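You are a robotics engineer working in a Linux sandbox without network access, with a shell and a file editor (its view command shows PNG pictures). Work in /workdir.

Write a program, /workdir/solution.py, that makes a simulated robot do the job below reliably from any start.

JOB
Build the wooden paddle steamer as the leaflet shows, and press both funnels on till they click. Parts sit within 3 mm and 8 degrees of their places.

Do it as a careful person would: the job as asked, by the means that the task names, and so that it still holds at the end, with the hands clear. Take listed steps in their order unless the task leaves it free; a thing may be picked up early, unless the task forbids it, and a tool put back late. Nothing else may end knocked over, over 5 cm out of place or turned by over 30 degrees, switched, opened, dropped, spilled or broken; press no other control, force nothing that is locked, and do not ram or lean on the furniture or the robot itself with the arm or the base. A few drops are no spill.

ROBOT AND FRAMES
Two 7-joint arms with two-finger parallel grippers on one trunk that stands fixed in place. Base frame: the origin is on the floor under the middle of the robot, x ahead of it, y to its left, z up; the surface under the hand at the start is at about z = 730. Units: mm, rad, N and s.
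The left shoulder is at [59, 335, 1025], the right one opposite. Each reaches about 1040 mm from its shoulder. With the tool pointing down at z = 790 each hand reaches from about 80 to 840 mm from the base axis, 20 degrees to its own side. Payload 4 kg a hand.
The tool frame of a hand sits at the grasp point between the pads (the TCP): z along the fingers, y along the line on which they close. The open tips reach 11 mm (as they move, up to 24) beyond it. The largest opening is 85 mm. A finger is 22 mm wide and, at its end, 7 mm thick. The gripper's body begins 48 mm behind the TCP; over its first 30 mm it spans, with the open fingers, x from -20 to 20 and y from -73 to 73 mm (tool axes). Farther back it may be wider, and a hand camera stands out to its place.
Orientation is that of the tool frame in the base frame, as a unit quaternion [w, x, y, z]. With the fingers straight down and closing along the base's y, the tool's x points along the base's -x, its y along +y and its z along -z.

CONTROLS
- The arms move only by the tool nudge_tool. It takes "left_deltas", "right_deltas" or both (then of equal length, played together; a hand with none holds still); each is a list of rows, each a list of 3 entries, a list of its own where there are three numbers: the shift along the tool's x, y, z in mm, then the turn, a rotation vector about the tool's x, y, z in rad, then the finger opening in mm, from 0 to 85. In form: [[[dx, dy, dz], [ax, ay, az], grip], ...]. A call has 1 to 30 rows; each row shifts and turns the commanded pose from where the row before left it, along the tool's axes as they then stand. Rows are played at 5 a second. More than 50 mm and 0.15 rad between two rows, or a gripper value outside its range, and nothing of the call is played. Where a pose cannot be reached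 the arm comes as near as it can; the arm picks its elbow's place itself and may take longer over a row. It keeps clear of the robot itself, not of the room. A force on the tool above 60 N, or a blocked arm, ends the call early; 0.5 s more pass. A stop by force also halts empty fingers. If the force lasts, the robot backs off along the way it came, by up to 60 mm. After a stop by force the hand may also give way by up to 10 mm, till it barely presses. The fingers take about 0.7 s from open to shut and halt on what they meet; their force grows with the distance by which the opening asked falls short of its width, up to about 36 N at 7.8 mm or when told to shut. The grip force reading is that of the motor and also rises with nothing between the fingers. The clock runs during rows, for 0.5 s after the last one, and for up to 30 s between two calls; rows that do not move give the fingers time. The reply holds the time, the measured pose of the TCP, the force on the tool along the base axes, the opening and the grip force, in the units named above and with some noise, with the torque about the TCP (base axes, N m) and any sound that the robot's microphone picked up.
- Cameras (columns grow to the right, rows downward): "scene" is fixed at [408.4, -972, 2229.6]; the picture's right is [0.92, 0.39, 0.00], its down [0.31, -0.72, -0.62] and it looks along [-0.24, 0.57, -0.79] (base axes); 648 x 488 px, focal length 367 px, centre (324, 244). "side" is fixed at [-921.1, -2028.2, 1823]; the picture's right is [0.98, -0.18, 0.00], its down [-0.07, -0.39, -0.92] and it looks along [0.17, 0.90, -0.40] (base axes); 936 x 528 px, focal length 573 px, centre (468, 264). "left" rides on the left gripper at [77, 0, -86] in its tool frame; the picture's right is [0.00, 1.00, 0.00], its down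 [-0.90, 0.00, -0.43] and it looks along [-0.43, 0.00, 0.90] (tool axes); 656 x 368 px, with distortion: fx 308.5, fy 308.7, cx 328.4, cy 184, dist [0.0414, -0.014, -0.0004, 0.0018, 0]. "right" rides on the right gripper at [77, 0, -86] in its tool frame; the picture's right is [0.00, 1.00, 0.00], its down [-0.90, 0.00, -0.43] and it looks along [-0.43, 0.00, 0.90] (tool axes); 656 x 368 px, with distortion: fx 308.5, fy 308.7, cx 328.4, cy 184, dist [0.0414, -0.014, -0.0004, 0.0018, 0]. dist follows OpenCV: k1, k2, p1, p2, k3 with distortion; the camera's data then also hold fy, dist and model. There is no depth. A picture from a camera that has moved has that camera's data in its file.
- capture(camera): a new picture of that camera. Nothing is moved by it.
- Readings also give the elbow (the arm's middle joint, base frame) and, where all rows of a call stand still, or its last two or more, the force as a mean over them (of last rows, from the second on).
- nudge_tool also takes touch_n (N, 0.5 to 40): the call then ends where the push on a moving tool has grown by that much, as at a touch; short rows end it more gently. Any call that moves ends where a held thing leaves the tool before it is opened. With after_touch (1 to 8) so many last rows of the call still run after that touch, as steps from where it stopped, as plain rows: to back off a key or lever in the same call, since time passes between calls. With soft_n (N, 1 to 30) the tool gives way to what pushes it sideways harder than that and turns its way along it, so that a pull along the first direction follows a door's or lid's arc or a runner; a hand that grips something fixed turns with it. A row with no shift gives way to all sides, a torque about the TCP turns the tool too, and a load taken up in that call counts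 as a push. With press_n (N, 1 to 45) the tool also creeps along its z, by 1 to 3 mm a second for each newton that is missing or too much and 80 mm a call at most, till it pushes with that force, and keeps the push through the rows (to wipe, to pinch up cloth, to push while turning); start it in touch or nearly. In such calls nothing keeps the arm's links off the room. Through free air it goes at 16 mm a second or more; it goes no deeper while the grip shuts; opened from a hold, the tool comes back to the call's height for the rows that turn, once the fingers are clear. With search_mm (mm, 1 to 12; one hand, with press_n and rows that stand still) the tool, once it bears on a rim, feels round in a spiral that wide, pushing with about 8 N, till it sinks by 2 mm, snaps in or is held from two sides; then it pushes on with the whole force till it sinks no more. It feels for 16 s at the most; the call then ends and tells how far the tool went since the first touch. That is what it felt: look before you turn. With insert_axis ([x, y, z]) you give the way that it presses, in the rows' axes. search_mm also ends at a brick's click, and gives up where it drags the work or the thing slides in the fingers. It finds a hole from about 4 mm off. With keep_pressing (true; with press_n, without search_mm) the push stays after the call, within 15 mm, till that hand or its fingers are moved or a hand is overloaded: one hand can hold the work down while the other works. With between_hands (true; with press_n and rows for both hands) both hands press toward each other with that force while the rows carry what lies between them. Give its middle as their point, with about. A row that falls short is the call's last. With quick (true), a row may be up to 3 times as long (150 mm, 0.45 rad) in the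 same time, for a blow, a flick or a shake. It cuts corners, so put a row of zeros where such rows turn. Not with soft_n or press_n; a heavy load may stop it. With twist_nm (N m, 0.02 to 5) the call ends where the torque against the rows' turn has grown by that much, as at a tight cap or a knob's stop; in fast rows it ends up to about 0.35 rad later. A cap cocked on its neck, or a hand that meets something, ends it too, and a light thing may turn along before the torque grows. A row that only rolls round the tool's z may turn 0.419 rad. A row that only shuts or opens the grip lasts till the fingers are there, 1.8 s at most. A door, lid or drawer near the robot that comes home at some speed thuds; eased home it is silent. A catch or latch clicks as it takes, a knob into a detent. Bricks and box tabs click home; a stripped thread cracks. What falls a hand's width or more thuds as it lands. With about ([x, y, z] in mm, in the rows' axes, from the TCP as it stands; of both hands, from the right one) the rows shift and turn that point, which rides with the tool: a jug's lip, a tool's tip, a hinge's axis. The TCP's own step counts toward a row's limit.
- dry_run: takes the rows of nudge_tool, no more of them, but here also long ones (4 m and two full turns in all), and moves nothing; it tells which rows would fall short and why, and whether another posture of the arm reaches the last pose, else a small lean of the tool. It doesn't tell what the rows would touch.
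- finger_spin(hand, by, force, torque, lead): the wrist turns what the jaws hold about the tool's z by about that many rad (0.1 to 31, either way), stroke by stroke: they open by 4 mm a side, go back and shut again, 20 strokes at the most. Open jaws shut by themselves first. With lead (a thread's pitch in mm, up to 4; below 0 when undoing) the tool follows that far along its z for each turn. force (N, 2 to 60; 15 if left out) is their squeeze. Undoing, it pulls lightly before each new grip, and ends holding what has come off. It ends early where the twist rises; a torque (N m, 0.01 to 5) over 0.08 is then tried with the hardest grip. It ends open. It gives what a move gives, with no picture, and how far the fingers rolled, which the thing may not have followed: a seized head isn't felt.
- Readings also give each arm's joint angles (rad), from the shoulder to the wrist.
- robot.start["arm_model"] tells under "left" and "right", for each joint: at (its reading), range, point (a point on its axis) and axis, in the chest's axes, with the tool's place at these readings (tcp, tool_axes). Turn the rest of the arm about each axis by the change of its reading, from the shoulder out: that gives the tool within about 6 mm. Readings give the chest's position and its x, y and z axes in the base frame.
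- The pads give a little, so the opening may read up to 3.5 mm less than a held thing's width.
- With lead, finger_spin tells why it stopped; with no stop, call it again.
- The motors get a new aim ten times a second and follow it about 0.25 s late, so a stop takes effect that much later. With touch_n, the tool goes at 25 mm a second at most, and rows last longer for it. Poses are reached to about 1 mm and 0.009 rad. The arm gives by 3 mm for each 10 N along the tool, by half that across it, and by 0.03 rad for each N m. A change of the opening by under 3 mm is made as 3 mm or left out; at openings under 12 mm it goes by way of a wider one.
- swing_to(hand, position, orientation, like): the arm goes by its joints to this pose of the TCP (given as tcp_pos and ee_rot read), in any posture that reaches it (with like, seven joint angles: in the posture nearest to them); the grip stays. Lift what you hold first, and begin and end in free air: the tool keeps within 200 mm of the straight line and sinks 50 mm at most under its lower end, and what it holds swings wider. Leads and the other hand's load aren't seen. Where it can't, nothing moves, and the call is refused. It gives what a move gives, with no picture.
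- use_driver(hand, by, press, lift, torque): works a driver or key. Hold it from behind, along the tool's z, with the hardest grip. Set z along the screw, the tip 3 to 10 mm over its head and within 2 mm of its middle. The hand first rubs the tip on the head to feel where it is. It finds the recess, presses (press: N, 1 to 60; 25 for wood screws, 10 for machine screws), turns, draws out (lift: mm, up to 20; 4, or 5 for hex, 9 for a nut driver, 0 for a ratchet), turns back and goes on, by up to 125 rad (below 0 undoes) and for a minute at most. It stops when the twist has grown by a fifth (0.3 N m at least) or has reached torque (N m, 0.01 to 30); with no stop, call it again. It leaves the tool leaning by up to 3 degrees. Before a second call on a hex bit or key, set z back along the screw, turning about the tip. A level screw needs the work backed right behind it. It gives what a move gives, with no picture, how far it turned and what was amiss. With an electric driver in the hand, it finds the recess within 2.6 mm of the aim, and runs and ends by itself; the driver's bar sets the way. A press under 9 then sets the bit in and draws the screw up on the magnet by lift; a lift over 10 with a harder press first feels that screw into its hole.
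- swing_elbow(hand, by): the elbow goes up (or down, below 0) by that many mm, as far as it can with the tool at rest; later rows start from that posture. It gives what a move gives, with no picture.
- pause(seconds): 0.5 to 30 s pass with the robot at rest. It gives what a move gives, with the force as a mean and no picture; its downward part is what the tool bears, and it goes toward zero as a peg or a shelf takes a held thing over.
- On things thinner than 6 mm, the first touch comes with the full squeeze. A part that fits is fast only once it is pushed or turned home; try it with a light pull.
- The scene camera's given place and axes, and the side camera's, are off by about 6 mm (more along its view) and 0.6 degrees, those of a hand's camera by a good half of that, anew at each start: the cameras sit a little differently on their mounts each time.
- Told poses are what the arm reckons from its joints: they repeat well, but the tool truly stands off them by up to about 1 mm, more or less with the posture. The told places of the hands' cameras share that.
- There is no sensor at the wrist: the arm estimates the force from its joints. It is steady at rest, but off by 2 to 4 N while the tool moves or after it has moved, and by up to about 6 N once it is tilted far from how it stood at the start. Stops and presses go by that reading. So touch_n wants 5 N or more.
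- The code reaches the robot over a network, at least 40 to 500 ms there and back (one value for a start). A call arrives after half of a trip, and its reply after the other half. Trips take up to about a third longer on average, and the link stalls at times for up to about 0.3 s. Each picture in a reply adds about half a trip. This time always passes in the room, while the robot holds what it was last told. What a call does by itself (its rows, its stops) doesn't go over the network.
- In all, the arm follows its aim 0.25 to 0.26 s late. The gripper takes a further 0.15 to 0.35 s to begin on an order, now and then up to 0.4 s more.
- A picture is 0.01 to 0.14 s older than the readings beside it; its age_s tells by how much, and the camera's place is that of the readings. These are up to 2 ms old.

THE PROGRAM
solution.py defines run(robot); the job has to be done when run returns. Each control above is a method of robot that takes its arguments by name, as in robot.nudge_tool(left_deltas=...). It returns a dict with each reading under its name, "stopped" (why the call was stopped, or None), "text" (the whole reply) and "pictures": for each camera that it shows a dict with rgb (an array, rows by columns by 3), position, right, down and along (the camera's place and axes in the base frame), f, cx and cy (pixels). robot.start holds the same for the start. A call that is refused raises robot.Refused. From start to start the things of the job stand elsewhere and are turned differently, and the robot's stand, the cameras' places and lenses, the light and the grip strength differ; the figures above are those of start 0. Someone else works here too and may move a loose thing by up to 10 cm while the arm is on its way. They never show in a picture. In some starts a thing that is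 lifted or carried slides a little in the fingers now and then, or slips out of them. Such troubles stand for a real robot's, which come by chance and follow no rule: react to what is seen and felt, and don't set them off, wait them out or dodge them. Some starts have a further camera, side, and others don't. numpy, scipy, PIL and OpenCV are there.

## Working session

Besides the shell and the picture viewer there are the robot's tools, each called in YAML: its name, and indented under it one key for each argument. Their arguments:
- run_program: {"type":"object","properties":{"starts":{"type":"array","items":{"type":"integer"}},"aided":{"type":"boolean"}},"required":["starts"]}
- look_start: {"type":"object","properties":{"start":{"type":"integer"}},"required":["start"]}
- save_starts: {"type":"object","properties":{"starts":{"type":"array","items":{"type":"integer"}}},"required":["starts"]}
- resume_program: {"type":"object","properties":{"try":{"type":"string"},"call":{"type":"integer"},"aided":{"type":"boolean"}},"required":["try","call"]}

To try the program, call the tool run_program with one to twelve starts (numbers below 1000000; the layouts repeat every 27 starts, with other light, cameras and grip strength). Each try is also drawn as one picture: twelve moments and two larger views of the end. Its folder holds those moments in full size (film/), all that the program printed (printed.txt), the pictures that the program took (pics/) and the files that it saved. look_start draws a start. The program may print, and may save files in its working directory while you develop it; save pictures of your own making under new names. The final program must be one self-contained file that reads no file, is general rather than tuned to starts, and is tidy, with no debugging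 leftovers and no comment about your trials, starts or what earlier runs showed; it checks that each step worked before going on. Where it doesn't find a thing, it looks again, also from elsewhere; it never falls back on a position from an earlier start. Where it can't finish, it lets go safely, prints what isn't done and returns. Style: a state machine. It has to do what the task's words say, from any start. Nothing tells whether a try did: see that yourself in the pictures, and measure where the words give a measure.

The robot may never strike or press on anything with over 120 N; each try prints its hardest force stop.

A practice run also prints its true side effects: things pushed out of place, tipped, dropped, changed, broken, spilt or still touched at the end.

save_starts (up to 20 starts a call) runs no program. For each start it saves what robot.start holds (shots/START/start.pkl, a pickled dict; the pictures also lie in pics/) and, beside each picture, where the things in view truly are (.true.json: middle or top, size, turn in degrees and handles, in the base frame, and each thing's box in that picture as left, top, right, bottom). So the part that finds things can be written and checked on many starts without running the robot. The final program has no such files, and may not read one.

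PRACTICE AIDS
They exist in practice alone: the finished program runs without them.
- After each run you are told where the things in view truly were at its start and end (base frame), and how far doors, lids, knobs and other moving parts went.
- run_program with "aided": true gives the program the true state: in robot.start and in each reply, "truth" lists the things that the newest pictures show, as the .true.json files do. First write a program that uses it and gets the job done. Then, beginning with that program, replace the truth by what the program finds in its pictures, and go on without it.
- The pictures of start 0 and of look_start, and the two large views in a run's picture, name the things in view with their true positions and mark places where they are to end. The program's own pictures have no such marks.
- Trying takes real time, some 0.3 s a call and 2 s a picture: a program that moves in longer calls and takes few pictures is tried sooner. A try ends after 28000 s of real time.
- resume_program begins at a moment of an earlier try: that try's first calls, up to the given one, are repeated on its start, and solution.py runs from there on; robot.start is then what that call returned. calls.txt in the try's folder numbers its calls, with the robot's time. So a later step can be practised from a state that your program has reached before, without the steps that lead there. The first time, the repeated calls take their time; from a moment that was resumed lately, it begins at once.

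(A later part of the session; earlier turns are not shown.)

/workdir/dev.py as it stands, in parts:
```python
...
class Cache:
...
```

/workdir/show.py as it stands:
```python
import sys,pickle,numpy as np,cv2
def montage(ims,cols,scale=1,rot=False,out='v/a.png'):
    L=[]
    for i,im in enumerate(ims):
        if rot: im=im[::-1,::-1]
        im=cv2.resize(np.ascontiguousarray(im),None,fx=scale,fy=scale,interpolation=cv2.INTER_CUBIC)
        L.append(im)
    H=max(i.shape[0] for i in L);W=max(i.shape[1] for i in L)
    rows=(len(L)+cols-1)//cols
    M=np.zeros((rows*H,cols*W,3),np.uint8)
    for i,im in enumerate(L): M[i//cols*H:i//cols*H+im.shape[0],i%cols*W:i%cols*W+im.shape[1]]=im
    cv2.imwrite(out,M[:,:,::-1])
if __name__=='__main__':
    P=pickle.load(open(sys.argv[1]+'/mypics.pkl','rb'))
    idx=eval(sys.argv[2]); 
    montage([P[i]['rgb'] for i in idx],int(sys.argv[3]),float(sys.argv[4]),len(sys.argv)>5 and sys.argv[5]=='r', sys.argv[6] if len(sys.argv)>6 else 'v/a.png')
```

```bash
cd /workdir && cat src/e_arm.py src/e_scene.py
```

```text
# ---------------------------------------------------------------- one arm

class Trouble(Exception):
    """A step did not work out."""


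class Arm:
    """An arm with its gripper and camera, moved by poses in the base frame."""

    def __init__(self, robot, name, side):
        self.robot, self.name, self.side = robot, name, side
        start = robot.start
        self.shoulder = start["chest position"] + start["arm_model"][name]["point"][1] @ np.array(start["chest axes"])
        self.clicked = False
        self.read(start)
        self.opening = min(self.width, FULL_OPENING)
        self.told_mount = self.mount = inv(self.pose) @ camera_frame(start["pictures"][name])
        self.board_tint = np.array([-0.18, 0.19, 4.7])

    def read(self, reply):
        w, x, y, z = reply[self.name + "_ee_rot"]
        self.pose = frame(reply[self.name + "_tcp_pos"], Rotation.from_quat([x, y, z, w]).as_matrix())
        self.width = max(reply[self.name + "_grip_width"], 0.0)
        self.force = np.array(reply[self.name + "_wrist_force"])
        self.clicked |= any(sound in str(reply.get("heard")) for sound in ("snap", "click"))
        self.holding = self.width > 4 and reply[self.name + "_grasp_force"] > 8
        wound = bearing(self, self.pose) - self.side * reply[self.name + "_joint angles"][6]
        self.spin = wound + wrapped(spin_and_lean(self.pose[:3, :3])[0] - wound)

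    def look(self):
        return View(self.robot.capture(camera=self.name)["pictures"][self.name], self)

    def rows(self, poses, step, turn, slack=1.5):
        """Rows for a path, as few as keep within slack of it."""
        rows, here, skipped = [], self.pose, []
        for pose, following in zip(poses, list(poses[1:]) + [None]):
            skipped.append(pose[:3, 3] - here[:3, 3])
            if following is not None:
                distance, rotation = apart(here, following)
                off = np.linalg.norm(np.cross(skipped, unit(following[:3, 3] - here[:3, 3])), axis=1).max()
                if distance <= step and rotation <= turn and off <= slack:
                    continue
            distance, rotation = apart(here, pose)
            count = int(np.ceil(max(distance / step, rotation / turn, 1e-6)))
            spin = rotvec(here[:3, :3].T @ pose[:3, :3]) / count
            for i in range(count):
                shift = (here[:3, :3] @ rot(i * spin)).T @ skipped[-1] / count
                rows.append([shift.tolist(), spin.tolist(), float(self.opening)])
            here, skipped = pose, []
        return rows

    def reaches(self, poses):
        """Whether a dry run finds all of a path in reach."""
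        rows = self.rows(poses, 200, 0.7, slack=8)
        if len(rows) > 30:
            rows = self.rows(poses, 400, 1.2, slack=30)[:30]
        text = self.robot.dry_run(**{self.name + "_deltas": rows})["text"]
        if "fall short" in text: note("dry run:", text[:300])  #D
        return "fall short" not in text

    def play(self, rows, **options):
        """Play rows till they are done or something stops them; returns the last reply."""
        for first in range(0, len(rows), 30):
            loaded = self.holding and self.opening == 0
            reply = self.robot.nudge_tool(**{self.name + "_deltas": rows[first:first + 30]}, **options)
            self.read(reply)
            if loaded and not self.holding:
                raise Trouble("the part slipped out of the fingers")
            if reply["stopped"]:
                break
        return reply

    def move(self, *poses, step=45.0):
        reply = self.play(self.rows(poses, step, 0.145))
        if reply["stopped"]:
            raise Trouble(f"the {self.name} arm was {reply['stopped']}")

    def rise(self, height, step=20.0):
        self.move(*[within_reach(self, shifted(self.pose, EZ * z)) for z in np.linspace(0, height, 6)[1:]], step=step)

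    def feel(self, *poses, step, force):
        """Move slowly; returns whether a touch ended the move."""
        return bool(self.play(self.rows(poses, step, 0.03), touch_n=force)["stopped"])

    def stand(self, count=1, **options):
        return self.play([[[0, 0, 0], [0, 0, 0], float(self.opening)]] * count, **options)

    def open_to(self, opening):
        self.opening = float(np.clip(opening, 0, FULL_OPENING))
        self.stand()

    def push_down(self, force, count=5, **options):
        reply = self.stand(count, press_n=force, insert_axis=(-self.pose[2, :3]).tolist(), **options)
        note("push", force, options, (reply["stopped"] or "")[32:70], self.force, round(self.pose[2, 3], 1))  #D

    def as_told(self, view, T):
        """A pose for the tool, found in the picture just taken, in terms of the arm's own readings."""
        return self.pose @ inv(view.tool) @ T


# ---------------------------------------------------------------- what stands where

SURE, DOUBTFUL = 0.42, 0.3
STANDING = (4, 4, 0.7, 0.004, 0.004, 0.08)


class Thing:
    def __init__(self, kind, pose):
        self.kind, self.pose = kind, pose
        self.seat = None

    @property
    def item(self):
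        return self.kind.shape, self.pose

    @property
    def middle(self):
        return apply(self.pose, self.kind.shape.middle)


class Scene:
    """The things on the table, as the pictures showed them."""

    def __init__(self):
        self.things = []
        self.board = self.hull = None

    def of(self, kind):
        return [thing for thing in self.things if thing.kind is kind]

    def loose(self, kind):
        return [thing for thing in self.of(kind) if thing.seat is None]

    def items(self, *without):
        return [thing.item for thing in self.things if thing not in without]

    def screens(self, thing=None):
        """What may hide this thing."""
        return self.items(thing, self.board)

    def add(self, kind, pose):
        self.things.append(Thing(kind, pose))
        return self.things[-1]

    def move_hull(self, pose):
        self.hull.pose = pose
        for thing in self.things:
            if thing.seat is not None:
                thing.pose = pose @ thing.seat

    def find_board(self, views):
        """The blue oblong on the table."""
        top = TABLE + BOARD_THICKNESS
        found = []
        for view in views:
            blue = ((likeness(view.tints, 0) > 0.6) & view.valid).astype(np.uint8)
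            _, labels, stats, _ = cv2.connectedComponentsWithStats(cv2.morphologyEx(blue, cv2.MORPH_OPEN, np.ones((3, 3))))
            if len(stats) > 1 and stats[1:, 4].max() > 0.02 * blue.size:
                v, u = np.nonzero(labels == 1 + stats[1:, 4].argmax())
                rays = np.c_[(np.c_[u, v] - view.centre) / view.focal, np.ones(len(u))] @ view.camera[:3, :3].T
                found.append((view.camera[:3, 3] + rays * (top - view.camera[2, 3]) / rays[:, 2:])[:, :2])
        if not found:
            return False
        middle, sides, turn = cv2.minAreaRect(np.vstack(found).astype(np.float32))
        note("board", np.round(middle), np.round(sides), round(turn))  #D
        if abs(np.sort(sides)[::-1] - np.ptp(BOARD.shape.corners, axis=0)[:2]).max() > 40:
            return False
        pose = planar(*middle, top, np.radians(turn + 90 * (sides[1] > sides[0])))
        self.board = self.add(BOARD, fit(BOARD.shape, pose, views, [], (15, 15, 0.5, 0.002, 0.002, 0.03), (8, 5, 3, 2))[0])
        return True

    def search(self, kind, views, area, count=1, on=(), attitudes=(np.eye(3),), least=SURE):
        """Look for more things of a kind within an area (pose, half length, half width). They may stand on
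        the table, the board and the things named by on. Adds and returns what it finds."""
        shape, (middle, *halves) = kind.shape, area
        step = max(4.0, shape.radius / 9) if kind.stuck == 0 else 3.0
        x, y = np.meshgrid(*(np.arange(-half, half + 0.1, step) for half in halves))
        spots = apply(middle, np.c_[x.ravel(), y.ravel(), np.zeros(x.size)])
        ground = Terrain([thing.item for thing in (self.board, *on)], middle[:3, 3], np.hypot(*halves) + 10, 3.0, (0,))
        spots[:, 2] -= ground.gaps(spots)[:, 0]
        taken = self.items(self.board, *on)
        turns = int(np.ceil(2 * np.pi * shape.radius / (1.3 * step)))
        spread = (step, step, 1.0, 0.004, 0.004, step / shape.radius)
        rated = []
        for view, R in product(views, attitudes):
            upright = R[2, 2] > 0.99
            fold = kind.fold if upright else 1
            yaws = np.linspace(0, 2 * np.pi / fold, -(-turns // fold), endpoint=False) if fold else [0]
            poses = guesses(view, shape, [rot(EZ * yaw) @ R for yaw in yaws], spots - upright * kind.stuck * EZ, step,
                            taken, count + 3)
            if poses and fold == 1 and upright and not kind.stuck:
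                poses.append(twisted(poses[0], np.r_[0, 0, 0, np.pi * EZ], apply(poses[0], shape.middle)))
            for pose in poses:
                reach = max(4, 1.2 * step * view.focal[0] / np.linalg.norm(apply(pose, shape.middle) - view.camera[:3, 3]))
                reaches = np.maximum(reach * np.array([1, 0.7, 0.4, 0.25, 0, 0]), 2)
                pose = fit(shape, pose, [view], self.screens(), spread, reaches)[0]
                score, share = agreement(shape, pose, view, self.screens())
                rated.append((score * min(1, share / 0.7), pose))
        found = []
        rated.sort(key=lambda entry: -entry[0])
        note("search", kind.name, np.array([s for s, _ in rated[:6]]))  #D
        for score, pose in rated:
            middle = apply(pose, shape.middle)
            if score > least and len(found) < count and all(np.linalg.norm(t.middle - middle) > 18 for t in found):
                found.append(self.add(kind, pose))
        return found

    def check(self, thing, views, spread=STANDING, reaches=(6, 4, 3, 2, 2), least=0.2):
        """Fit a thing anew, near where it was. Returns how well the pictures agree and how much they show."""
        shape, screens = thing.kind.shape, self.screens(thing)
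        pose = fit(shape, thing.pose, views, screens, spread, reaches)[0]
        score, share = max((agreement(shape, pose, view, screens) for view in views), key=np.prod)
        if score > least:
            thing.pose = pose
            if thing is self.hull:
                self.move_hull(pose)
        return score, share

    def review(self, views):
        """Fit anew what the pictures show of the loose things, and forget those that are not there.
        Returns whether anything has changed."""
        changed = False
        for thing in [thing for thing in self.things if thing.seat is None and thing is not self.board]:
            before = thing.pose
            if not any(view.in_sight(apply(before, thing.kind.shape.paint[0][:60]), []).mean() > 0.3 for view in views):
                continue
            score, share = self.check(thing, views)
            note("   review", thing.kind.name, round(score, 2), round(share, 2), show(inv(before) @ thing.pose))  #D
            if share > 0.5 and score < 0.2 and thing.kind.patches:
                self.things.remove(thing)
                changed = True
            changed |= apart(before, thing.pose)[0] > 5
        return changed

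    def aim_flag(self, thing, views):
        """Turn the flagstaff about its pole till its flag covers the most red."""
        red = list(COLOURS).index("red")
        P, normals, colours = thing.kind.shape.paint
        P, normals = P[colours == red], normals[colours == red]

        def redness(pose):
            total = 0
            for view in views:
                sight = apply(inv(pose), view.camera[:3, 3]) - P
                area = np.maximum((sight * normals).sum(1), 0) / np.linalg.norm(sight, axis=1) ** 3
                cells = view.cells(view.project(apply(pose, P)))
                total += area @ ((likeness(view.tints[cells], red) - 0.15) * view.in_sight(apply(pose, P), []))
            return total

        thing.pose = max((thing.pose @ frame(R=rot(EZ * a)) for a in np.radians(np.arange(0, 360, 4))), key=redness)
```

```bash
cd /workdir && cat src/f_job.py src/z_dev.py; cat dev.py
```

```text
# ---------------------------------------------------------------- the job

PARTS = (SALOON, WHEELHOUSE, FUNNEL, PADDLE_BOX, CAPSTAN, LIFEBOAT, SUN_DECK, MAST, FLAGSTAFF)
NEEDED = {kind: sum(k is kind for step in STEPS for k, _ in step) for kind in PARTS}
TRAVEL_MARGIN = 12.0


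def camera_pose(arm, eye, spin, tilt):
    """The tool's pose that puts its camera at eye, looking down, tilted toward its own side of the hand."""
    fingers_off = angle(arm.told_mount[:3, 2], EZ)
    R = attitude(spin, -(fingers_off + tilt) * rot(EZ * spin) @ EY)
    return within_reach(arm, frame(eye - R @ arm.told_mount[:3, 3], R))


class Job:
    """The states of the job; each returns the next one, or None at the end."""

    def __init__(self, robot):
        self.robot = robot
        self.arms = [Arm(robot, "right", -1), Arm(robot, "left", 1)]
        self.scene = Scene()
        self.arm = self.part = self.plan = self.task = self.held = None

    # ---- moving about

    def path(self, arm, start, goal, opening, held=None, floor=140.0):
        """A route over all that is known, and at least floor over the table."""
        body = hand_shape(round(opening)).surface[::2]
        if held is not None:
            body = np.vstack([body, apply(held, self.part.kind.shape.surface[::7])])
        things = self.scene.items(self.part if held is not None else None)
        terrain = Terrain(things, (start[:3, 3] + goal[:3, 3]) / 2, 700, 3.0, (TRAVEL_MARGIN,))
        far = np.linalg.norm(goal[:2, 3] - start[:2, 3]) > 60
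        np.maximum(terrain.layers, TABLE + far * floor - TRAVEL_MARGIN, out=terrain.layers)
        return route(arm, start, goal, terrain, body, TRAVEL_MARGIN)

    def go(self, arm, goal, opening=None):
        """Travel with an empty hand."""
        self.make_way(arm)
        self.travel(arm, goal, opening)

    def make_way(self, arm):
        for other in self.arms:
            if other is not arm and apart(other.pose, self.rest(other))[0] > 30:
                self.travel(other, self.rest(other))

    def travel(self, arm, goal, opening=None):
        opening = arm.opening if opening is None else opening
        poses = self.path(arm, arm.pose, goal, max(opening, arm.opening))
        if not arm.reaches(poses):
            raise Trouble(f"the {arm.name} arm finds no way")
        if abs(opening - arm.opening) > 1:
            rise = [pose for pose in poses if np.linalg.norm(pose[:2, 3] - arm.pose[:2, 3]) < 1]
            if rise:
                arm.move(*rise)
            poses, arm.opening = poses[len(rise):] or poses[-1:], opening
        arm.move(*poses)

    @staticmethod
    def rest(arm):
        return frame(arm.shoulder * (1, 1, 0) + (340, 170 * arm.side, TABLE + 290), attitude(0.3 * arm.side))

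    def look_from(self, arm, eye, spin=0.0, tilt=0.0):
        self.go(arm, camera_pose(arm, np.asarray(eye, float), spin, tilt), FULL_OPENING)
        return arm.look()

    # ---- finding things

    def survey(self):
        """Find the board, the hull and the leaflet, calibrate both cameras on the hull, then find the parts."""
        scene, overviews, wide = self.scene, [], []
        for arm in self.arms:
            for x, y in ((590, 20), (560, -150), (590, 250), (420, 50)):
                wide.append(self.look_from(arm, (x, y * arm.side, TABLE + 480), tilt=0.17))
                if scene.hull or self.find_fixtures(wide):
                    break
            else:
                raise Trouble("the hull was not found")
            views = wide[-1:]
            length = scene.board.pose[:3, 0] * np.sign(scene.board.pose[1, 0])
            ahead = np.arctan2(-length[0], length[1])
            views.append(self.look_from(arm, scene.board.middle + 255 * arm.side * length - 15 * np.cross(length, EZ) + 335 * EZ, ahead))
            overviews.append(views[-1])
            for turn in (1, -1):
                eye = scene.hull.middle + 70 * turn * length + 210 * EZ
                views.append(self.look_from(arm, eye, ahead + 1.2 * turn, -0.35))
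            scene.move_hull(calibrate(arm, views, HULL.shape, scene.hull.pose))
            note(arm.name, "mount", arm.mount[:3, 3], np.degrees(rotvec(arm.mount[:3, :3] @ arm.told_mount[:3, :3].T)), "hull", show(scene.hull.pose), [np.round(agreement(HULL.shape, scene.hull.pose, v, []), 2) for v in views])  #D
        scene.board.pose = shifted(scene.board.pose, EZ * (scene.hull.pose[2, 3] - scene.board.pose[2, 3]))
        for thing in [scene.board] + scene.of(LEAFLET_STAND):
            scene.check(thing, wide + overviews, (8, 8, 0.1, 0.001, 0.001, 0.02))
        self.find_parts(overviews + wide, 0)
        return self.choose

    def find_fixtures(self, views):
        scene = self.scene
        if scene.board or scene.find_board(views):
            for scene.hull in scene.search(HULL, views, (scene.board.pose, 260, 160)):
                scene.search(LEAFLET_STAND, views, (scene.board.pose, 300, 400), least=0.2)
        return bool(scene.hull)

    def missing(self):
        return [kind for kind in PARTS if len(self.scene.of(kind)) < NEEDED[kind]]

    def find_parts(self, views, beyond):
        """Look for all that is not known, on the board and up to some way beyond its edges."""
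        scene = self.scene
        area = scene.board.pose, 380 + beyond, 162 + beyond
        for kind in self.missing():
            if not kind.stuck:
                scene.search(kind, views, area, NEEDED[kind] - len(scene.of(kind)))
        if not scene.of(HOLDER):
            scene.search(HOLDER, views, area)
        for kind, holder in product(self.missing(), scene.of(HOLDER)):
            if kind.stuck:
                scene.search(kind, views, (holder.pose, 42, 6), on=[holder], least=DOUBTFUL)
        for flagstaff in scene.loose(FLAGSTAFF):
            scene.aim_flag(flagstaff, views)

    # ---- one part

    def plans_for(self, part, seat):
        found = plans(self.arms, part, self.scene.hull.pose @ seat, self.scene.items(part),
                      part.kind.depth + HOVER)
        return sorted(found, key=lambda plan: plan.price + 0.3 * (plan.arm is not self.arm))

    def open_places(self):
        """The places of the leaflet's steps that are still empty, step by step."""
        filled = [thing.seat[:3, 3] for thing in self.scene.things if thing.seat is not None]
        steps = [[(kind, frame(seat)) for kind, seat in step if not any(np.allclose(seat, p, atol=1) for p in filled)]
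                 for step in STEPS]
        return [step for step in steps if step]

    def choose(self):
        """Take the leaflet's next place, and the part and grip that suit it best."""
        if not self.open_places():
            return self.withdraw
        for task in self.open_places()[0]:
            kind, seat = task
            options = [(plan, part) for part in self.scene.loose(kind) for plan in self.plans_for(part, seat)[:4]]
            for plan, part in sorted(options, key=lambda option: option[0].price):
                self.task, self.part, self.plan, self.arm = task, part, plan, plan.arm
                note("==", kind.name, plan.arm.name, round(plan.price, 1), "w", plan.grip.width, "pitch", round(np.degrees(np.arcsin(plan.grip.tool[2, 0]))), plan.grip.tool[:3, 3], plan.opening, plan.release)  #D
                if self.feasible(plan):
                    return self.approach
        raise Trouble("no grip was found")

    def feasible(self, plan):
        arm, kind = plan.arm, self.part.kind
        self.make_way(arm)
        lifted, hover = shifted(plan.take, EZ * (LIFT_OFF + kind.stuck)), shifted(plan.put, EZ * (kind.depth + HOVER))
        poses = self.path(arm, arm.pose, lifted, plan.opening) + [plan.take, lifted]
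        return arm.reaches(poses + self.path(arm, lifted, hover, plan.grip.width, inv(plan.grip.tool), 75) + [plan.put])

    def over_part(self):
        """The hand just above the part, ready to go down round it."""
        plan = self.plan
        top = apply(self.part.pose, self.part.kind.shape.corners)[:, 2].max()
        tips = apply(plan.take, EZ * tip_reach(plan.opening))[2]
        return within_reach(self.arm, shifted(plan.take, EZ * max(45, top + 22 - tips)))

    def approach(self):
        """Go over the part and see it from close by."""
        arm, part, plan = self.arm, self.part, self.plan
        self.go(arm, self.over_part(), plan.opening)
        view = arm.look()
        before = part.pose
        score, share = self.scene.check(part, [view], reaches=(10, 7, 4, 3, 2, 2))
        note("close look", round(score, 2), round(share, 2), show(inv(before) @ part.pose))  #D
        if score < 0.25:
            raise Trouble(f"the {part.kind.name} is not where it was")
        self.offset = arm.pose @ inv(view.tool)
        return self.grasp

    def grasp(self):
        arm, part, plan = self.arm, self.part, self.plan
        take = self.offset @ plan.take
        height = arm.pose[2, 3] - take[2, 3]
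        arm.move(within_reach(arm, shifted(take, EZ * height)))
        if (arm.feel(*[within_reach(arm, shifted(take, EZ * z)) for z in np.linspace(height, 0, 8)], step=5, force=9)
                and arm.feel(take, step=3, force=9)):
            note("touch", show(inv(take) @ arm.pose), arm.force)  #D
            raise Trouble("the fingers met something on their way down")
        view = arm.look()
        before = part.pose
        score, share = self.scene.check(part, [view], (2, 2, 0.7, 0.004, 0.004, 0.04))
        note("at take", show(inv(take) @ arm.pose), round(score, 2), round(share, 2), show(inv(before) @ part.pose))  #D
        if score < 0.12:
            raise Trouble(f"the {part.kind.name} is not between the fingers")
        arm.open_to(0)
        note("width", arm.width, arm.force)  #D
        if not (arm.holding and -4 < arm.width - plan.grip.width < 2):
            arm.open_to(plan.opening)
            raise Trouble("the fingers did not close on the part as planned")
        self.held = self.gripped = self.squared(inv(view.tool) @ part.pose @ plan.turn)
        arm.clicked, self.misses = False, 0
        return self.carry

    def squared(self, held):
        """A part's pose in the tool frame after the pads have centred and squared it."""
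        planned = inv(self.plan.grip.tool)
        change = held @ inv(planned)
        centre = apply(planned, self.part.kind.shape.middle)
        shift = (apply(change, centre) - centre) * (1, 0, 1)
        return twisted(planned, np.r_[shift, rotvec(change[:3, :3]) * EY], centre)

    def carry(self):
        arm, kind = self.arm, self.part.kind
        arm.move(shifted(arm.pose, EZ * (LIFT_OFF + kind.stuck)), step=10)
        hover = within_reach(arm, shifted(self.plan.goal @ inv(self.held), EZ * (kind.depth + 25)))
        arm.move(*self.path(arm, arm.pose, hover, self.plan.grip.width, self.held, 75))
        return self.align

    def see_held(self, view):
        """Measure how the part sits in the fingers: since the grip, it may have slid and swung under its weight."""
        shape, pads = self.part.kind.shape, apply(view.tool, EZ * (tip_reach(self.plan.grip.width) - 8))
        across = view.tool[:3, 1]
        level = unit(np.cross(across, EZ))
        axes = np.column_stack([level, across, np.cross(level, across)])

        def tried(start, spread):
            pose = fit(shape, start, [view], [], spread, (4, 3, 2, 2), axes, pads)[0]
            return agreement(shape, pose, view, [])[0], pose

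        firm, loose = (0.5, 0.4, 0.8, 0.005, 0.012, 0.005), (0.6, 0.4, 3, 0.005, 0.06, 0.005)
        score, pose = tried(view.tool @ self.gripped, firm)
        starts = [twisted(view.tool @ self.gripped, np.r_[-drop * EZ, swing * across], pads)
                  for drop, swing in product((-6, -3, 0, 3, 6, 9, 13), (-0.1, 0, 0.1))] + [view.tool @ self.held]
        best, slid = max((tried(start, loose) for start in starts), key=lambda entry: entry[0])
        note("held", round(score, 2), show(twisted(inv(view.tool) @ pose @ inv(self.gripped), np.zeros(6))), round(best, 2), show(inv(view.tool) @ slid @ inv(self.gripped)))  #D
        if best > 1.12 * score:
            score, pose = best, slid
        self.held, self.part.pose = inv(view.tool) @ pose, pose

    def sight(self):
        """See the held part and the hull. Returns how far the part is from its seat, and the tool's pose for it."""
        arm, scene = self.arm, self.scene
        view = arm.look()
        self.see_held(view)
        before = scene.hull.pose  #D
        score = scene.check(scene.hull, [view], (2, 2, 0.7, 0.002, 0.002, 0.008), least=0.15)
        goal = self.seat_for(self.part.pose)
        note("   hull", np.round(score, 2), show(inv(before) @ scene.hull.pose), "off", show(inv(goal) @ self.part.pose))  #D
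        return inv(goal) @ self.part.pose, arm.as_told(view, goal @ inv(self.held))

    def align(self):
        """Bring the part square over its pins, by pictures that show both."""
        kind = self.part.kind
        for attempt in range(4):
            off, self.put = self.sight()
            miss = np.linalg.norm(off[:2, 3]) + np.linalg.norm(rotvec(off[:3, :3])) * 0.5 * kind.shape.radius
            if attempt and miss < 1.5 and off[2, 3] < kind.depth + HOVER + 3:
                break
            self.arm.move(shifted(self.put, EZ * (kind.depth + HOVER - 2)), step=15)
        return self.insert

    def seat_for(self, pose):
        """The part's place on the hull, in that of its like turns which is nearest to this pose."""
        kind, seat = self.task
        goal = self.scene.hull.pose @ seat
        turn = yaw_of(inv(goal) @ pose)
        if kind.fold:
            turn = round(turn * kind.fold / (2 * np.pi)) * 2 * np.pi / kind.fold
        return goal @ frame(R=rot(EZ * turn))

    def insert(self):
        """Lower the part onto its pins, feeling for them where it hangs."""
        arm, kind = self.arm, self.part.kind

        def height():
            return arm.pose[2, 3] - self.put[2, 3]

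        touched = arm.feel(shifted(self.put, EZ * (height() - 2)), shifted(self.put, -2 * EZ), step=max(2, height() / 24), force=12)
        note("insert", touched, arm.pose[:3, 3] - self.put[:3, 3], arm.force)  #D
        searches = [3]
        for _ in range(6):
            before = height()
            arm.push_down(12, min(30, 4 + int(max(before, 0) / 2)))
            if height() < 4:
                break
            if before - height() < 2:
                if not searches:
                    break
                arm.push_down(10, search_mm=searches.pop())
        note("left", arm.pose[:3, 3] - self.put[:3, 3])  #D
        if height() > 4 and self.sight()[0][2, 3] > 4:
            self.misses += 1
            if self.misses > 2:
                raise Trouble(f"the {kind.name} does not go onto its pins")
            arm.rise(max(kind.depth + HOVER + 5 - height(), 8), step=8)
            return self.align
        if kind is FUNNEL and not arm.clicked or height() > 2:
            arm.push_down(20)
        return self.release

    def release(self):
        arm = self.arm
        arm.open_to(self.plan.release)
        self.part.seat = inv(self.scene.hull.pose) @ self.seat_for(self.part.pose)
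        self.scene.move_hull(self.scene.hull.pose)
        self.held = None
        arm.rise(60)
        return self.verify

    def verify(self):
        view = self.arm.look()
        self.scene.check(self.scene.hull, [view], (2, 2, 0.7, 0.002, 0.002, 0.008))
        want = self.part.pose
        score = self.scene.check(self.part, [view], (2, 2, 3, 0.03, 0.03, 0.05))
        note("verify", np.round(score, 2), show(inv(want) @ self.part.pose))  #D
        self.part.pose = want
        self.offset = self.arm.pose @ inv(view.tool)
        return self.press if self.part.kind is FUNNEL and not self.arm.clicked else self.choose

    def press(self):
        """Press on top of the part with shut fingers, harder and harder, till it clicks."""
        arm, part = self.arm, self.part
        top = apply(self.offset @ part.pose, EZ * part.kind.shape.corners[:, 2].max())
        R = within_reach(arm, frame(top + 45 * EZ, attitude(spin_of(arm, arm.pose)))) [:3, :3]
        touch = frame(top - R[:, 2] * tip_reach(0), R)
        arm.rise(max(0, touch[2, 3] + 15 - arm.pose[2, 3]) + 1)
        arm.open_to(0)
        arm.move(shifted(touch, 10 * EZ), step=15)
        arm.feel(shifted(touch, -4 * EZ), step=2, force=8)
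        for force in (20, 28, 36, 45):
            if not arm.clicked:
                arm.push_down(force)
        if not arm.clicked:
            arm.feel(shifted(arm.pose, -4 * EZ), step=0.5, force=10)
        arm.rise(30)
        return self.choose

    def recover(self):
        arm, scene = self.arm, self.scene
        if arm.holding:
            return None
        place = arm.pose[:3, 3]
        self.held = None
        arm.rise(50)
        views = [self.look_from(arm, (*(place[:2] - (40, 0)), TABLE + 330), tilt=0.1)]
        if self.part in scene.things and self.part.seat is None:
            scene.things.remove(self.part)
        scene.review(views)
        self.find_parts(views, 60)
        return self.choose

    def withdraw(self):
        for arm in self.arms:
            self.travel(arm, self.rest(arm))


def run(robot):
    robot = recorded(robot)  #D
    job = Job(robot)
    state = job.survey
    setbacks = 0
    while state:
        try:
            state = state()
        except (Trouble, robot.Refused) as trouble:
            note("TROUBLE", state.__name__, trouble, job.arm and show(job.arm.pose))  #D
            setbacks += 1
            state = job.recover if setbacks < 6 else None


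import pickle, time, traceback
np.set_printoptions(suppress=True, linewidth=200, precision=2)
LAST, LOG, VERBOSE = {}, [], []
CLOCK = [0, 0.0]
def note(*a):
    line = " ".join(map(str, [f"[{CLOCK[0]} {CLOCK[1]:.0f}s]"] + [round(float(x), 2) if isinstance(x, (float, np.floating)) else x for x in a]))
    LOG.append(line)
    if VERBOSE or str(a[0]).startswith(("TROUBLE", "END")): print(line[:170], flush=True)
def show(T):
    return "(%.1f %.1f %.1f|%.1f %.1f %.1f)" % (*T[:3, 3], *np.degrees(rotvec(T[:3, :3])))
def extra(reply):
    known = ("time_s", "left_", "right_", "chest", "truth", "left joints", "right joints")
    return [l[:110] for l in reply["text"].splitlines() if l.strip() and not l.startswith(known)]
class recorded:
    log = []
    def __init__(s, robot):
        s.robot, s.start, s.Refused = robot, robot.start, robot.Refused
        s.keep("start", {}, robot.start)
    def keep(s, name, args, reply):
        r = dict(reply)
        r["pictures"] = {c: {k: v for k, v in p.items() if k != "rgb"} for c, p in (reply.get("pictures") or {}).items()}
        s.log.append((name, args, r))
    def __getattr__(s, name):
        def call(**args):
            reply = getattr(s.robot, name)(**args)
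            CLOCK[0] += 1; CLOCK[1] = reply.get("time_s", CLOCK[1])
            LAST.clear(); LAST.update(reply)
            s.keep(name, args, reply)
            if name == "nudge_tool" and ("heard" in reply or any(w in reply["text"].lower() for w in ("reach", "left the", "short"))): note("!", extra(reply))
            return reply
        return call
KEPT = dict(views={}, fits={})
def keep_fits():
    global agreement
    names = {id(k.shape): k.name for k in list(PARTS) + [HULL, BOARD, HOLDER, LEAFLET_STAND]}
    ag, lk = agreement, Arm.look
    def agreement(shape, T, view, others):
        r = ag(shape, T, view, others)
        KEPT["fits"].setdefault(CLOCK[0], []).append((names[id(shape)], T, view.number, [(names[id(a)], b) for a, b in others], r))
        return r
    def look(arm):
        v = lk(arm); v.number = CLOCK[0]
        KEPT["views"][v.number] = dict(arm=arm.name, mount=arm.mount, told=arm.told_mount, width=min(round(arm.width), 85), tint=arm.board_tint, pose=arm.pose)
        return v
    Arm.look = look
_run = run
def run(robot):
    t = time.process_time()
    keep_fits()
    try:
        _run(robot)
    except Exception:
        print(traceback.format_exc()[-900:])
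    finally:
        note("END cpu", round(time.process_time() - t))
        pickle.dump(recorded.log, open("rec.pkl", "wb"))
        open("log.txt", "w").write("\n".join(LOG) + "\n")
        pickle.dump(KEPT, open("kept.pkl", "wb"))
import glob,pickle,json,sys,time
for _f in sorted(glob.glob('/workdir/src/[a-z]_*.py')): exec(compile(open(_f).read(),_f,'exec'))
from show import montage
from rundir import rundir
VERBOSE.append(1)
np.set_printoptions(suppress=True,linewidth=170,precision=2)
MOUNT = frame((77, 0, -86), rot(-EY * 0.445) @ np.array([[0, -1, 0], [1, 0, 0], [0, 0, 1.0]]))
class FakeArm:
    def __init__(s,name): s.name=name;s.width=85;s.told_mount=MOUNT.copy();s.mount=MOUNT.copy();s.board_tint=np.array([-.35,.28,4.6])
KINDS={'steamer hull':HULL,'saloon block':SALOON,'sun deck':SUN_DECK,'wheelhouse':WHEELHOUSE,'paddle box':PADDLE_BOX,'lifeboat':LIFEBOAT,'capstan':CAPSTAN,'mast':MAST,'flagstaff':FLAGSTAFF,'steamer funnel':FUNNEL,'mast holder':HOLDER,'steamer project board':BOARD}
def truth(n):
    out=[]
    for cam in('scene','side','left','right'):
        try: L=json.load(open(f'/workdir/shots/{n}/pics/000_{cam}.true.json'))['things']
        except FileNotFoundError: continue
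        for t in L:
            if t['name'] not in KINDS: continue
            k=KINDS[t['name']];c=np.array(t['centre']);a=np.radians(t['yaw'])
            T=planar(c[0],c[1],761 if k in(MAST,FLAGSTAFF) else 739,a)
            if k is FLAGSTAFF: T=T@frame((8.4,0,0))
            if not any(k is k2 and apart(T,T2)[0]<3 for k2,T2 in out): out.append((k,T))
    return out
def overlay(v,items,sc=2,others=None):
    im=cv2.resize(np.clip(v.rgb,0,255).astype(np.uint8),None,fx=sc,fy=sc,interpolation=cv2.INTER_CUBIC)
    for sh,T in items:
        k=v.edges(sh,T,[o for o in (items if others is None else others) if o[1] is not T])
        for q in v.project(apply(T,sh.points[k])): cv2.circle(im,tuple(np.round(((q+.5)*sc-.5)*8).astype(int)),7,(255,0,255),-1,cv2.LINE_AA,3)
    return im
def run_views(run):
    arms={h:FakeArm(h) for h in('left','right')};V=[]
    for p in pickle.load(open(f'/workdir/runs/{run}/mypics.pkl','rb')):
        a=arms[p['cam']];a.width=p.get('w',85);V.append(View(p,a))
    return V,arms
def shot_views(n):
    s=pickle.load(open(f'/workdir/shots/{n}/start.pkl','rb'))
    return [View(s['pictures'][h],FakeArm(h)) for h in('left','right')],s
def fake_arms():
    A=[FakeArm('left'),FakeArm('right')]
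    for a,g in zip(A,(1,-1)): a.shoulder=np.array([60,330*g,1025.])
    return A
def layout(n):
    H=[T for k,T in truth(n) if k is HULL][0];H0=[T for k,T in truth(0) if k is HULL][0]
    return [(k,H@inv(H0)@T) for k,T in truth(0)]+[(LEAFLET_STAND,H@frame((0,231.7,-9)))],H
ALL={k.name:k for k in list(PARTS)+[HULL,BOARD,HOLDER,LEAFLET_STAND]}
class Cache:
    def __init__(s,run):
        s.v={}
        if run==12: s.d=pickle.load(open(f'/workdir/cache{run}.pkl','rb'));return
        d=rundir(run);s.d=pickle.load(open(d+'/kept.pkl','rb'));s.log=pickle.load(open(d+'/rec.pkl','rb'))
        F=[f for f in sorted(glob.glob(d+'/pics/*.png'),key=lambda f:int(f.split('/')[-1].split('_')[0])) if '/000' not in f]
        for i,(n,a,r) in enumerate(s.log):
            for c,p in r['pictures'].items():
                if i:
                    f=F.pop(0)
                    if i in s.d['views']: s.d['views'][i].update(p=p,file=f)
        first=min([c for c in s.d['fits'] if any(f[0]=='saloon block' for f in s.d['fits'][c])]+[10**6])
        for c,v in s.d['views'].items():
            later=[w for e,w in s.d['views'].items() if e>first and w['arm']==v['arm']]
            if later: v['mount']=later[0]['mount']
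    def view(s,c):
        if c not in s.v:
            d=s.d['views'][c];a=FakeArm(d['arm']);a.mount=d['mount'];a.told_mount=d['told'];a.width=d['width'];a.board_tint=d['tint']
            s.v[c]=View(dict(d['p'],rgb=cv2.imread(d['file'])[:,:,::-1].copy()),a)
        return s.v[c]
    def get(s,c,name):
        n,T,vc,o,r=[f for f in s.d['fits'][c] if f[0]==name][-1]
        return s.view(vc),T,[(ALL[a].shape,b) for a,b in o]
def zoom(v,sh,T,o=(),sc=3,pad=12,label='',dots=True):
    uv=v.project(apply(T,sh.corners));a=np.clip(uv.min(0)-pad,0,v.size).astype(int)*sc;b=np.clip(uv.max(0)+pad,0,v.size).astype(int)*sc
    keep=v.rgb;v.rgb=255*(np.clip(v.rgb,0,255)/255)**.7
    im=overlay(v,[(sh,T)] if dots else [],sc,o)[a[1]:b[1],a[0]:b[0]].copy();v.rgb=keep
    if im.size==0: im=np.zeros((30,30,3),np.uint8)
    cv2.putText(im,label,(3,16),0,.55,(255,255,0),2);return im
def identify(build,par,free,obs,reaches=(6,5,4,3,3,2,2,2)):
    """obs: list of [view,T,others,spread(6),axes]"""
    par=dict(par);par0=dict(par);ch=[np.zeros(6) for o in obs]
    for reach in reaches:
        sh=build(par);a,b=(np.array([l[i] for l in sh.lines]) for i in(0,1))
        cnt=np.maximum(1,np.round(np.linalg.norm(b-a,axis=1)/sh.spacing)).astype(int);kk=np.repeat(np.arange(len(a)),cnt);t=np.concatenate([(np.arange(c)+.5)/c for c in cnt])[:,None]
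        dP=[]
        for n in free:
            s2=build({**par,n:par[n]+1e-3});a2,b2=(np.array([l[i] for l in s2.lines]) for i in(0,1));dP.append((a2[kk]*(1-t)+b2[kk]*t-sh.points)/1e-3)
        dP=np.array(dP);N=len(free)+6*len(obs);A=np.zeros((N,N));B=np.zeros(N);res=[]
        A[range(len(free)),range(len(free))]=1/9;B[:len(free)]=[(par0[n]-par[n])/9 for n in free]
        for i,(v,T,o,sp,ax) in enumerate(obs):
            k=v.edges(sh,T,o);P,pull,off,st=v.measure(sh,T,k,reach);J=np.zeros((len(k),N));q=slice(len(free)+6*i,len(free)+6*i+6)
            J[:,:len(free)]=np.einsum('pkj,kj->kp',dP[:,k],pull@T[:3,:3]);J[:,q]=np.c_[pull,np.cross(P-apply(T,sh.middle),pull)]
            w=edge_weights(sh,k,off,st,reach);A+=J.T@(J*w[:,None]);B+=J.T@(w*off);res.append(np.sqrt((w*off**2).sum()/w.sum()))
            both=np.kron(np.eye(2),ax);pr=both@np.diag(np.array(sp,float)**-2)@both.T;A[q,q]+=pr;B[q]-=pr@ch[i]
        d=np.linalg.solve(A,B);sd=np.sqrt(np.diag(np.linalg.inv(A)))
        for j,n in enumerate(free): par[n]+=d[j]
        for i,o in enumerate(obs):
            e=d[len(free)+6*i:][:6];ch[i]+=e;o[1]=twisted(o[1],e,apply(o[1],sh.middle))
    print('res',np.array(res));print(', '.join(f'{n}={par[n]:.3f}({sd[j]:.2f})' for j,n in enumerate(free)));print(np.array(ch)*[1,1,1,57,57,57])
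    return par
```

```bash
cd /workdir && cat lg.py pic.py rep.py rundir.py calls.py sub.py build.py; ls runs; ls runs/014* | head -30; cat show.py
```

```text
import sys,re
from rundir import rundir
a,b=(int(x) for x in sys.argv[2:4]) if len(sys.argv)>2 else (0,10**6)
for l in open(rundir(sys.argv[1])+'/log.txt'):
    m=re.match(r'\[(\d+) ',l)
    if m and a<=int(m[1])<=b and (len(sys.argv)<5 or re.search(sys.argv[4],l)): print(l.rstrip()[:190])
from rundir import rundir
import sys,glob,cv2
from show import montage
d=rundir(sys.argv[1])
F=[f for f in sorted(glob.glob(d+'/pics/*.png')) if not f.split('/')[-1].startswith('000')]
sel=eval(sys.argv[2]) if len(sys.argv)>2 else None
if sel is not None: F=[f for f in F if int(f.split('/')[-1].split('_')[0]) in sel]
ims=[]
for f in F:
    im=cv2.imread(f)[:,:,::-1].copy();cv2.putText(im,f.split('/')[-1][:-4],(5,20),0,.7,(255,255,0),2);ims.append(im)
montage(ims,int(sys.argv[3]) if len(sys.argv)>3 else 3,float(sys.argv[4]) if len(sys.argv)>4 else .7)
"""usage: from rep import *; job=replay(run, upto)"""
from dev import *
from rundir import rundir
class Stop(BaseException): pass
class Replay:
    replay=True
    class Refused(Exception): pass
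    def __init__(s,run,upto=10**9):
        s.dir=rundir(run);s.log=pickle.load(open(s.dir+'/rec.pkl','rb'));s.i=0;s.upto=upto
        F=sorted(glob.glob(s.dir+'/pics/*.png'),key=lambda f:int(f.split('/')[-1].split('_')[0]));F=[f for f in F if not f.split('/')[-1].startswith('000')]
        s.files={}
        for i,(n,a,r) in enumerate(s.log):
            for c in r['pictures']: s.files[i,c]=s.dir+f'/pics/000_{c}.png' if i==0 else F.pop(0)
        s.start=s.get(0)
    def get(s,i):
        r=dict(s.log[i][2]);r['pictures']={c:dict(p,rgb=cv2.imread(s.files[i,c])[:,:,::-1].copy()) for c,p in r['pictures'].items()};return r
    def __getattr__(s,name):
        def call(**a):
            if name=='dry_run' and (s.i+1>=len(s.log) or s.log[s.i+1][0]!='dry_run'): return {'text':'every row is in reach','stopped':None}
            s.i+=1
            while name!='dry_run' and s.i<len(s.log) and s.log[s.i][0]=='dry_run': s.i+=1
            if s.i>min(s.upto,len(s.log)-1): raise Stop()
            if s.log[s.i][0]!=name: print('DIVERGED at',s.i,name,s.log[s.i][0]);raise Stop()
            CLOCK[0]=s.i-1
            return s.get(s.i)
        return call
VIEWS={};FITS={}
_look=Arm.look
def look(self):
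    v=_look(self);VIEWS[CLOCK[0]]=v;return v
Arm.look=look
_ag=agreement
import dev
def agreement(shape,T,view,others):
    r=_ag(shape,T,view,others);FITS.setdefault(CLOCK[0],[]).append((shape,T,view,others,r));return r
dev.agreement=agreement
JOB=[]
_init=Job.__init__
def init(s,r): _init(s,r);JOB.append(s)
Job.__init__=init
def replay(run,upto=10**9):
    JOB.clear()
    try: dev._run(Replay(run,upto))
    except Stop: pass
    return JOB[0]
def crop(c,shape=None,sc=3,pad=25,both=True):
    sh,T,v,o,r=[f for f in FITS[c] if shape is None or f[0] is shape][-1]
    uv=v.project(apply(T,sh.corners));a=np.clip(uv.min(0)-pad,0,v.size).astype(int)*sc;b=np.clip(uv.max(0)+pad,0,v.size).astype(int)*sc
    v2=type('V',(),{})();g=np.clip(255*(np.clip(v.rgb,0,255)/255)**.7,0,255);keep=v.rgb;v.rgb=g
    im=overlay(v,[(sh,T)],sc,o)[a[1]:b[1],a[0]:b[0]].copy();v.rgb=keep
    cv2.putText(im,'%d %.2f'%(c,r[0]),(3,16),0,.55,(255,255,0),2);return im
if __name__=='__main__': replay(sys.argv[1],int(sys.argv[2]) if len(sys.argv)>2 else 10**9)
import glob
def rundir(r):
    r=str(r);a,_,b=r.partition('.')
    return sorted(glob.glob(f'/workdir/runs/{int(a):03d}_start{b or "*"}'))[0]
from rundir import rundir
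import pickle,sys,glob,numpy as np
L=pickle.load(open(rundir(sys.argv[1])+'/rec.pkl','rb'))
for i in eval(sys.argv[2]):
    if i>=len(L): break
    n,a,r=L[i]
    if n!='nudge_tool': print(i,n,r['text'][:100] if n=='dry_run' else '');continue
    h='left' if 'left_deltas' in a else 'right';rows=a[h+'_deltas']
    print(i,r['time_s'],h,len(rows),'rows g',rows[-1][2],{k:np.round(v,2) for k,v in a.items() if 'deltas' not in k},r[h+'_tcp_pos'],'F',r[h+'_wrist_force'],'M',r[h+'_moment'],'w',r[h+'_grip_width'],r[h+'_grasp_force'],(r['stopped'] or '')[:70],[k+':'+str(r[k]) for k in r if 'sound' in k or 'heard' in k], r[h+'_joint angles'] if len(sys.argv)>3 else '')
def sub(f,a,b):
    s=open('/workdir/src/'+f).read();assert s.count(a)==1,(s.count(a),a);open('/workdir/src/'+f,'w').write(s.replace(a,b))
def between(f,a,b,new):
    s=open('/workdir/src/'+f).read();i=s.index(a);j=s.index(b,i) if b else len(s);open('/workdir/src/'+f,'w').write(s[:i]+new+s[j:])
import glob,sys
final=len(sys.argv)>1
out=''
for f in sorted(glob.glob('/workdir/src/[a-z]_*.py')):
    if final and 'z_dev' in f: continue
    for l in open(f):
        if final and l.rstrip().endswith('#D'): continue
        out+=l
open('/workdir/solution.py','w').write(out)
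compile(out,'solution.py','exec');print(len(out.splitlines()),'lines')
002_start1
004_start0
005_start0
006_start0
007_start0
008_start0
009_start0
010_start0
011_start0
012_start0
013_start1
013_start2
013_start3
013_start4
014_start1
014_start2
014_start3
014_start4
014_start5
014_start6
runs/014_start1:
calls.txt
film
film.png
kept.pkl
log.txt
pics
printed.txt
rec.pkl
solution.py

runs/014_start2:
calls.txt
film
film.png
kept.pkl
log.txt
pics
printed.txt
rec.pkl
solution.py

runs/014_start3:
calls.txt
film
film.png
kept.pkl
log.txt
pics
printed.txt
import sys,pickle,numpy as np,cv2
def montage(ims,cols,scale=1,rot=False,out='v/a.png'):
    L=[]
    for i,im in enumerate(ims):
        if rot: im=im[::-1,::-1]
        im=cv2.resize(np.ascontiguousarray(im),None,fx=scale,fy=scale,interpolation=cv2.INTER_CUBIC)
        L.append(im)
    H=max(i.shape[0] for i in L);W=max(i.shape[1] for i in L)
    rows=(len(L)+cols-1)//cols
    M=np.zeros((rows*H,cols*W,3),np.uint8)
    for i,im in enumerate(L): M[i//cols*H:i//cols*H+im.shape[0],i%cols*W:i%cols*W+im.shape[1]]=im
    cv2.imwrite(out,M[:,:,::-1])
if __name__=='__main__':
    P=pickle.load(open(sys.argv[1]+'/mypics.pkl','rb'))
    idx=eval(sys.argv[2]); 
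    montage([P[i]['rgb'] for i in idx],int(sys.argv[3]),float(sys.argv[4]),len(sys.argv)>5 and sys.argv[5]=='r', sys.argv[6] if len(sys.argv)>6 else 'v/a.png')
```

View /workdir/start0/pics/000_scene.png

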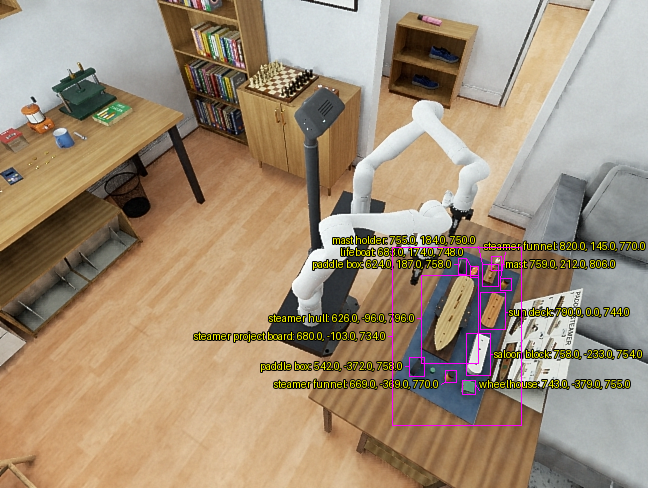

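```bash
cd /workdir && python lg.py 14.4 250 290; python calls.py 14.4 "range(255,280)" | cut -c1-220
```

```text
[250 474s] verify [0.62 1.  ] (-0.4 0.1 -0.2|-0.1 0.1 0.3)
[250 474s] == flagstaff left 2.2 w 14 pitch 0 [ 0.    0.   25.89] 30 24
[255 481s] close look 0.53 0.99 (-1.1 0.0 -0.0|-0.1 0.0 -1.2)
[258 488s] at take (0.4 -0.3 -0.3|-0.0 -0.0 0.2) 0.16 0.87 (0.0 0.0 0.0|0.0 0.0 0.0)
[259 490s] width 13.9 [ 0.5 -0.8  0.6]
[262 495s] held 0.12 (0.1 0.1 0.1|0.1 0.0 -0.0) 0.12 (-0.2 0.1 0.2|0.1 0.8 -0.0)
[262 495s]    hull [0.73 0.3 ] (1.2 -0.4 0.2|-0.0 -0.0 -0.1) off (-1.1 0.2 38.3|0.2 -0.1 0.4)
[264 497s] held 0.1 (0.1 0.1 0.1|0.1 0.1 -0.0) 0.11 (1.8 0.1 12.7|0.1 -6.9 0.0)
[264 497s]    hull [0.62 0.26] (0.6 -0.3 0.3|-0.0 -0.0 -0.2) off (-2.0 -0.9 6.3|-2.1 6.9 0.1)
[266 499s] held 0.15 (0.1 0.2 0.1|0.1 0.1 -0.0) 0.16 (-0.5 0.1 0.5|0.1 1.6 0.0)
[266 499s]    hull [0.59 0.31] (-0.1 -0.2 0.3|-0.0 0.0 -0.0) off (0.5 -0.1 31.0|1.9 -6.6 0.1)
[268 500s] held 0.09 (0.1 0.1 0.2|0.1 0.1 -0.0) 0.12 (1.8 0.0 12.9|0.1 -6.6 0.0)
[268 500s]    hull [0.57 0.26] (0.5 0.2 0.1|0.0 -0.0 0.0) off (-2.4 -0.5 6.5|-2.2 6.2 0.2)
[270 505s] insert False [-0.45  0.29  0.71] [-0.4 -0.5  4. ]
[271 507s] push 12 {}  [-2.8  0.6 12.2] 831.2
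[271 507s] left [-0.05  0.29  0.61]
[274 511s] verify [0.01 1.  ] (0.0 0.0 0.0|0.0 0.0 0.0)
[278 517s] END cpu 64
255 capture 
256 482.3 left 1 rows g 30.0 {} [688.1, 307.5, 867.8] F [0.8, -0.4, 0.3] M [0.13, 0.15, -0.15] w 30.0 0.1  [] 
257 487.6 left 22 rows g 30.0 {'touch_n': np.int64(9)} [688.7, 308.8, 787.0] F [0.6, -0.9, 0.4] M [0.24, 0.21, 0.01] w 29.5 0.0  [] 
258 capture 
259 489.5 left 1 rows g 0.0 {} [688.7, 308.8, 787.2] F [0.5, -0.8, 0.6] M [0.22, 0.22, 0.02] w 13.9 22.2  [] 
260 490.9 left 3 rows g 0.0 {} [688.7, 308.8, 817.5] F [0.7, -0.6, -1.1] M [0.08, 0.16, 0.06] w 13.9 22.7  [] 
261 495.1 left 17 rows g 0.0 {} [606.5, 215.0, 856.6] F [1.4, -0.3, -0.1] M [0.02, 0.4, 0.15] w 13.9 23.4  [] 
262 capture 
263 496.9 left 2 rows g 0.0 {} [606.1, 213.5, 836.5] F [0.9, -0.8, 1.3] M [0.09, 0.19, 0.0] w 13.9 23.0  [] 
264 capture 
265 498.7 left 1 rows g 0.0 {} [605.4, 215.7, 849.0] F [1.4, 0.5, -0.3] M [-0.19, 0.35, 0.05] w 13.9 22.5  [] 
266 capture 
267 500.4 left 1 rows g 0.0 {} [606.5, 213.8, 837.1] F [1.1, -0.5, -0.1] M [0.02, 0.38, 0.18] w 13.9 22.8  [] 
268 capture 
269 502.2 left 1 rows g 0.0 {} [606.1, 215.6, 849.9] F [0.5, -1.7, -1.0] M [0.36, 0.08, -0.07] w 13.9 23.0  [] 
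270 505.4 left 12 rows g 0.0 {'touch_n': np.int64(12)} [604.9, 216.0, 831.3] F [-0.4, -0.5, 4.0] M [0.31, 0.26, 0.12] w 13.9 23.3  [] 
271 507.0 left 4 rows g 0.0 {'press_n': np.int64(12), 'insert_axis': array([-0.12, -0.  ,  0.99])} [605.3, 216.0, 831.2] F [-2.8, 0.6, 12.2] M [0.35, 0.36, 0.12] w 13.9 22.6  [] 
272 508.8 left 1 rows g 24.0 {} [606.0, 215.8, 831.0] F [0.2, -1.3, -0.2] M [0.32, 0.11, -0.03] w 23.6 0.1  [] 
273 510.6 left 5 rows g 24.0 {} [604.9, 215.9, 884.3] F [-0.2, -1.3, -1.8] M [0.18, 0.11, 0.04] w 23.6 0.1  [] 
274 capture 
275 dry_run every row is in reach
276 513.1 right 1 rows g 28.0 {} [398.7, -505.3, 1020.8] F [0.9, -0.7, -0.2] M [0.14, -0.21, 0.19] w 28.3 0.0  [] 
277 dry_run every row is in reach
278 517.4 left 15 rows g 24.0 {} [397.9, 504.0, 1020.5] F [0.0, -2.0, -1.9] M [0.17, 0.2, 0.02] w 23.6 0.1  [] 
```

```bash
cd /workdir && cat > vw.py <<'E'
"""vw.py RUN calls cols scale [gamma] : raw pictures by call number"""
from dev import *
C=Cache(sys.argv[1]);ims=[]
for c in eval(sys.argv[2]):
    if c in C.d['views']:
        im=cv2.imread(C.d['views'][c]['file'])[:,:,::-1].copy();im=(255*(im/255)**float(sys.argv[5] if len(sys.argv)>5 else .75)).astype(np.uint8)
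        cv2.putText(im,str(c),(5,20),0,.7,(255,255,0),2);ims.append(im)
montage(ims,int(sys.argv[3]),float(sys.argv[4]))
E
python vw.py 14.4 "range(252,280)" 2 1
```

```text
(no output)
```

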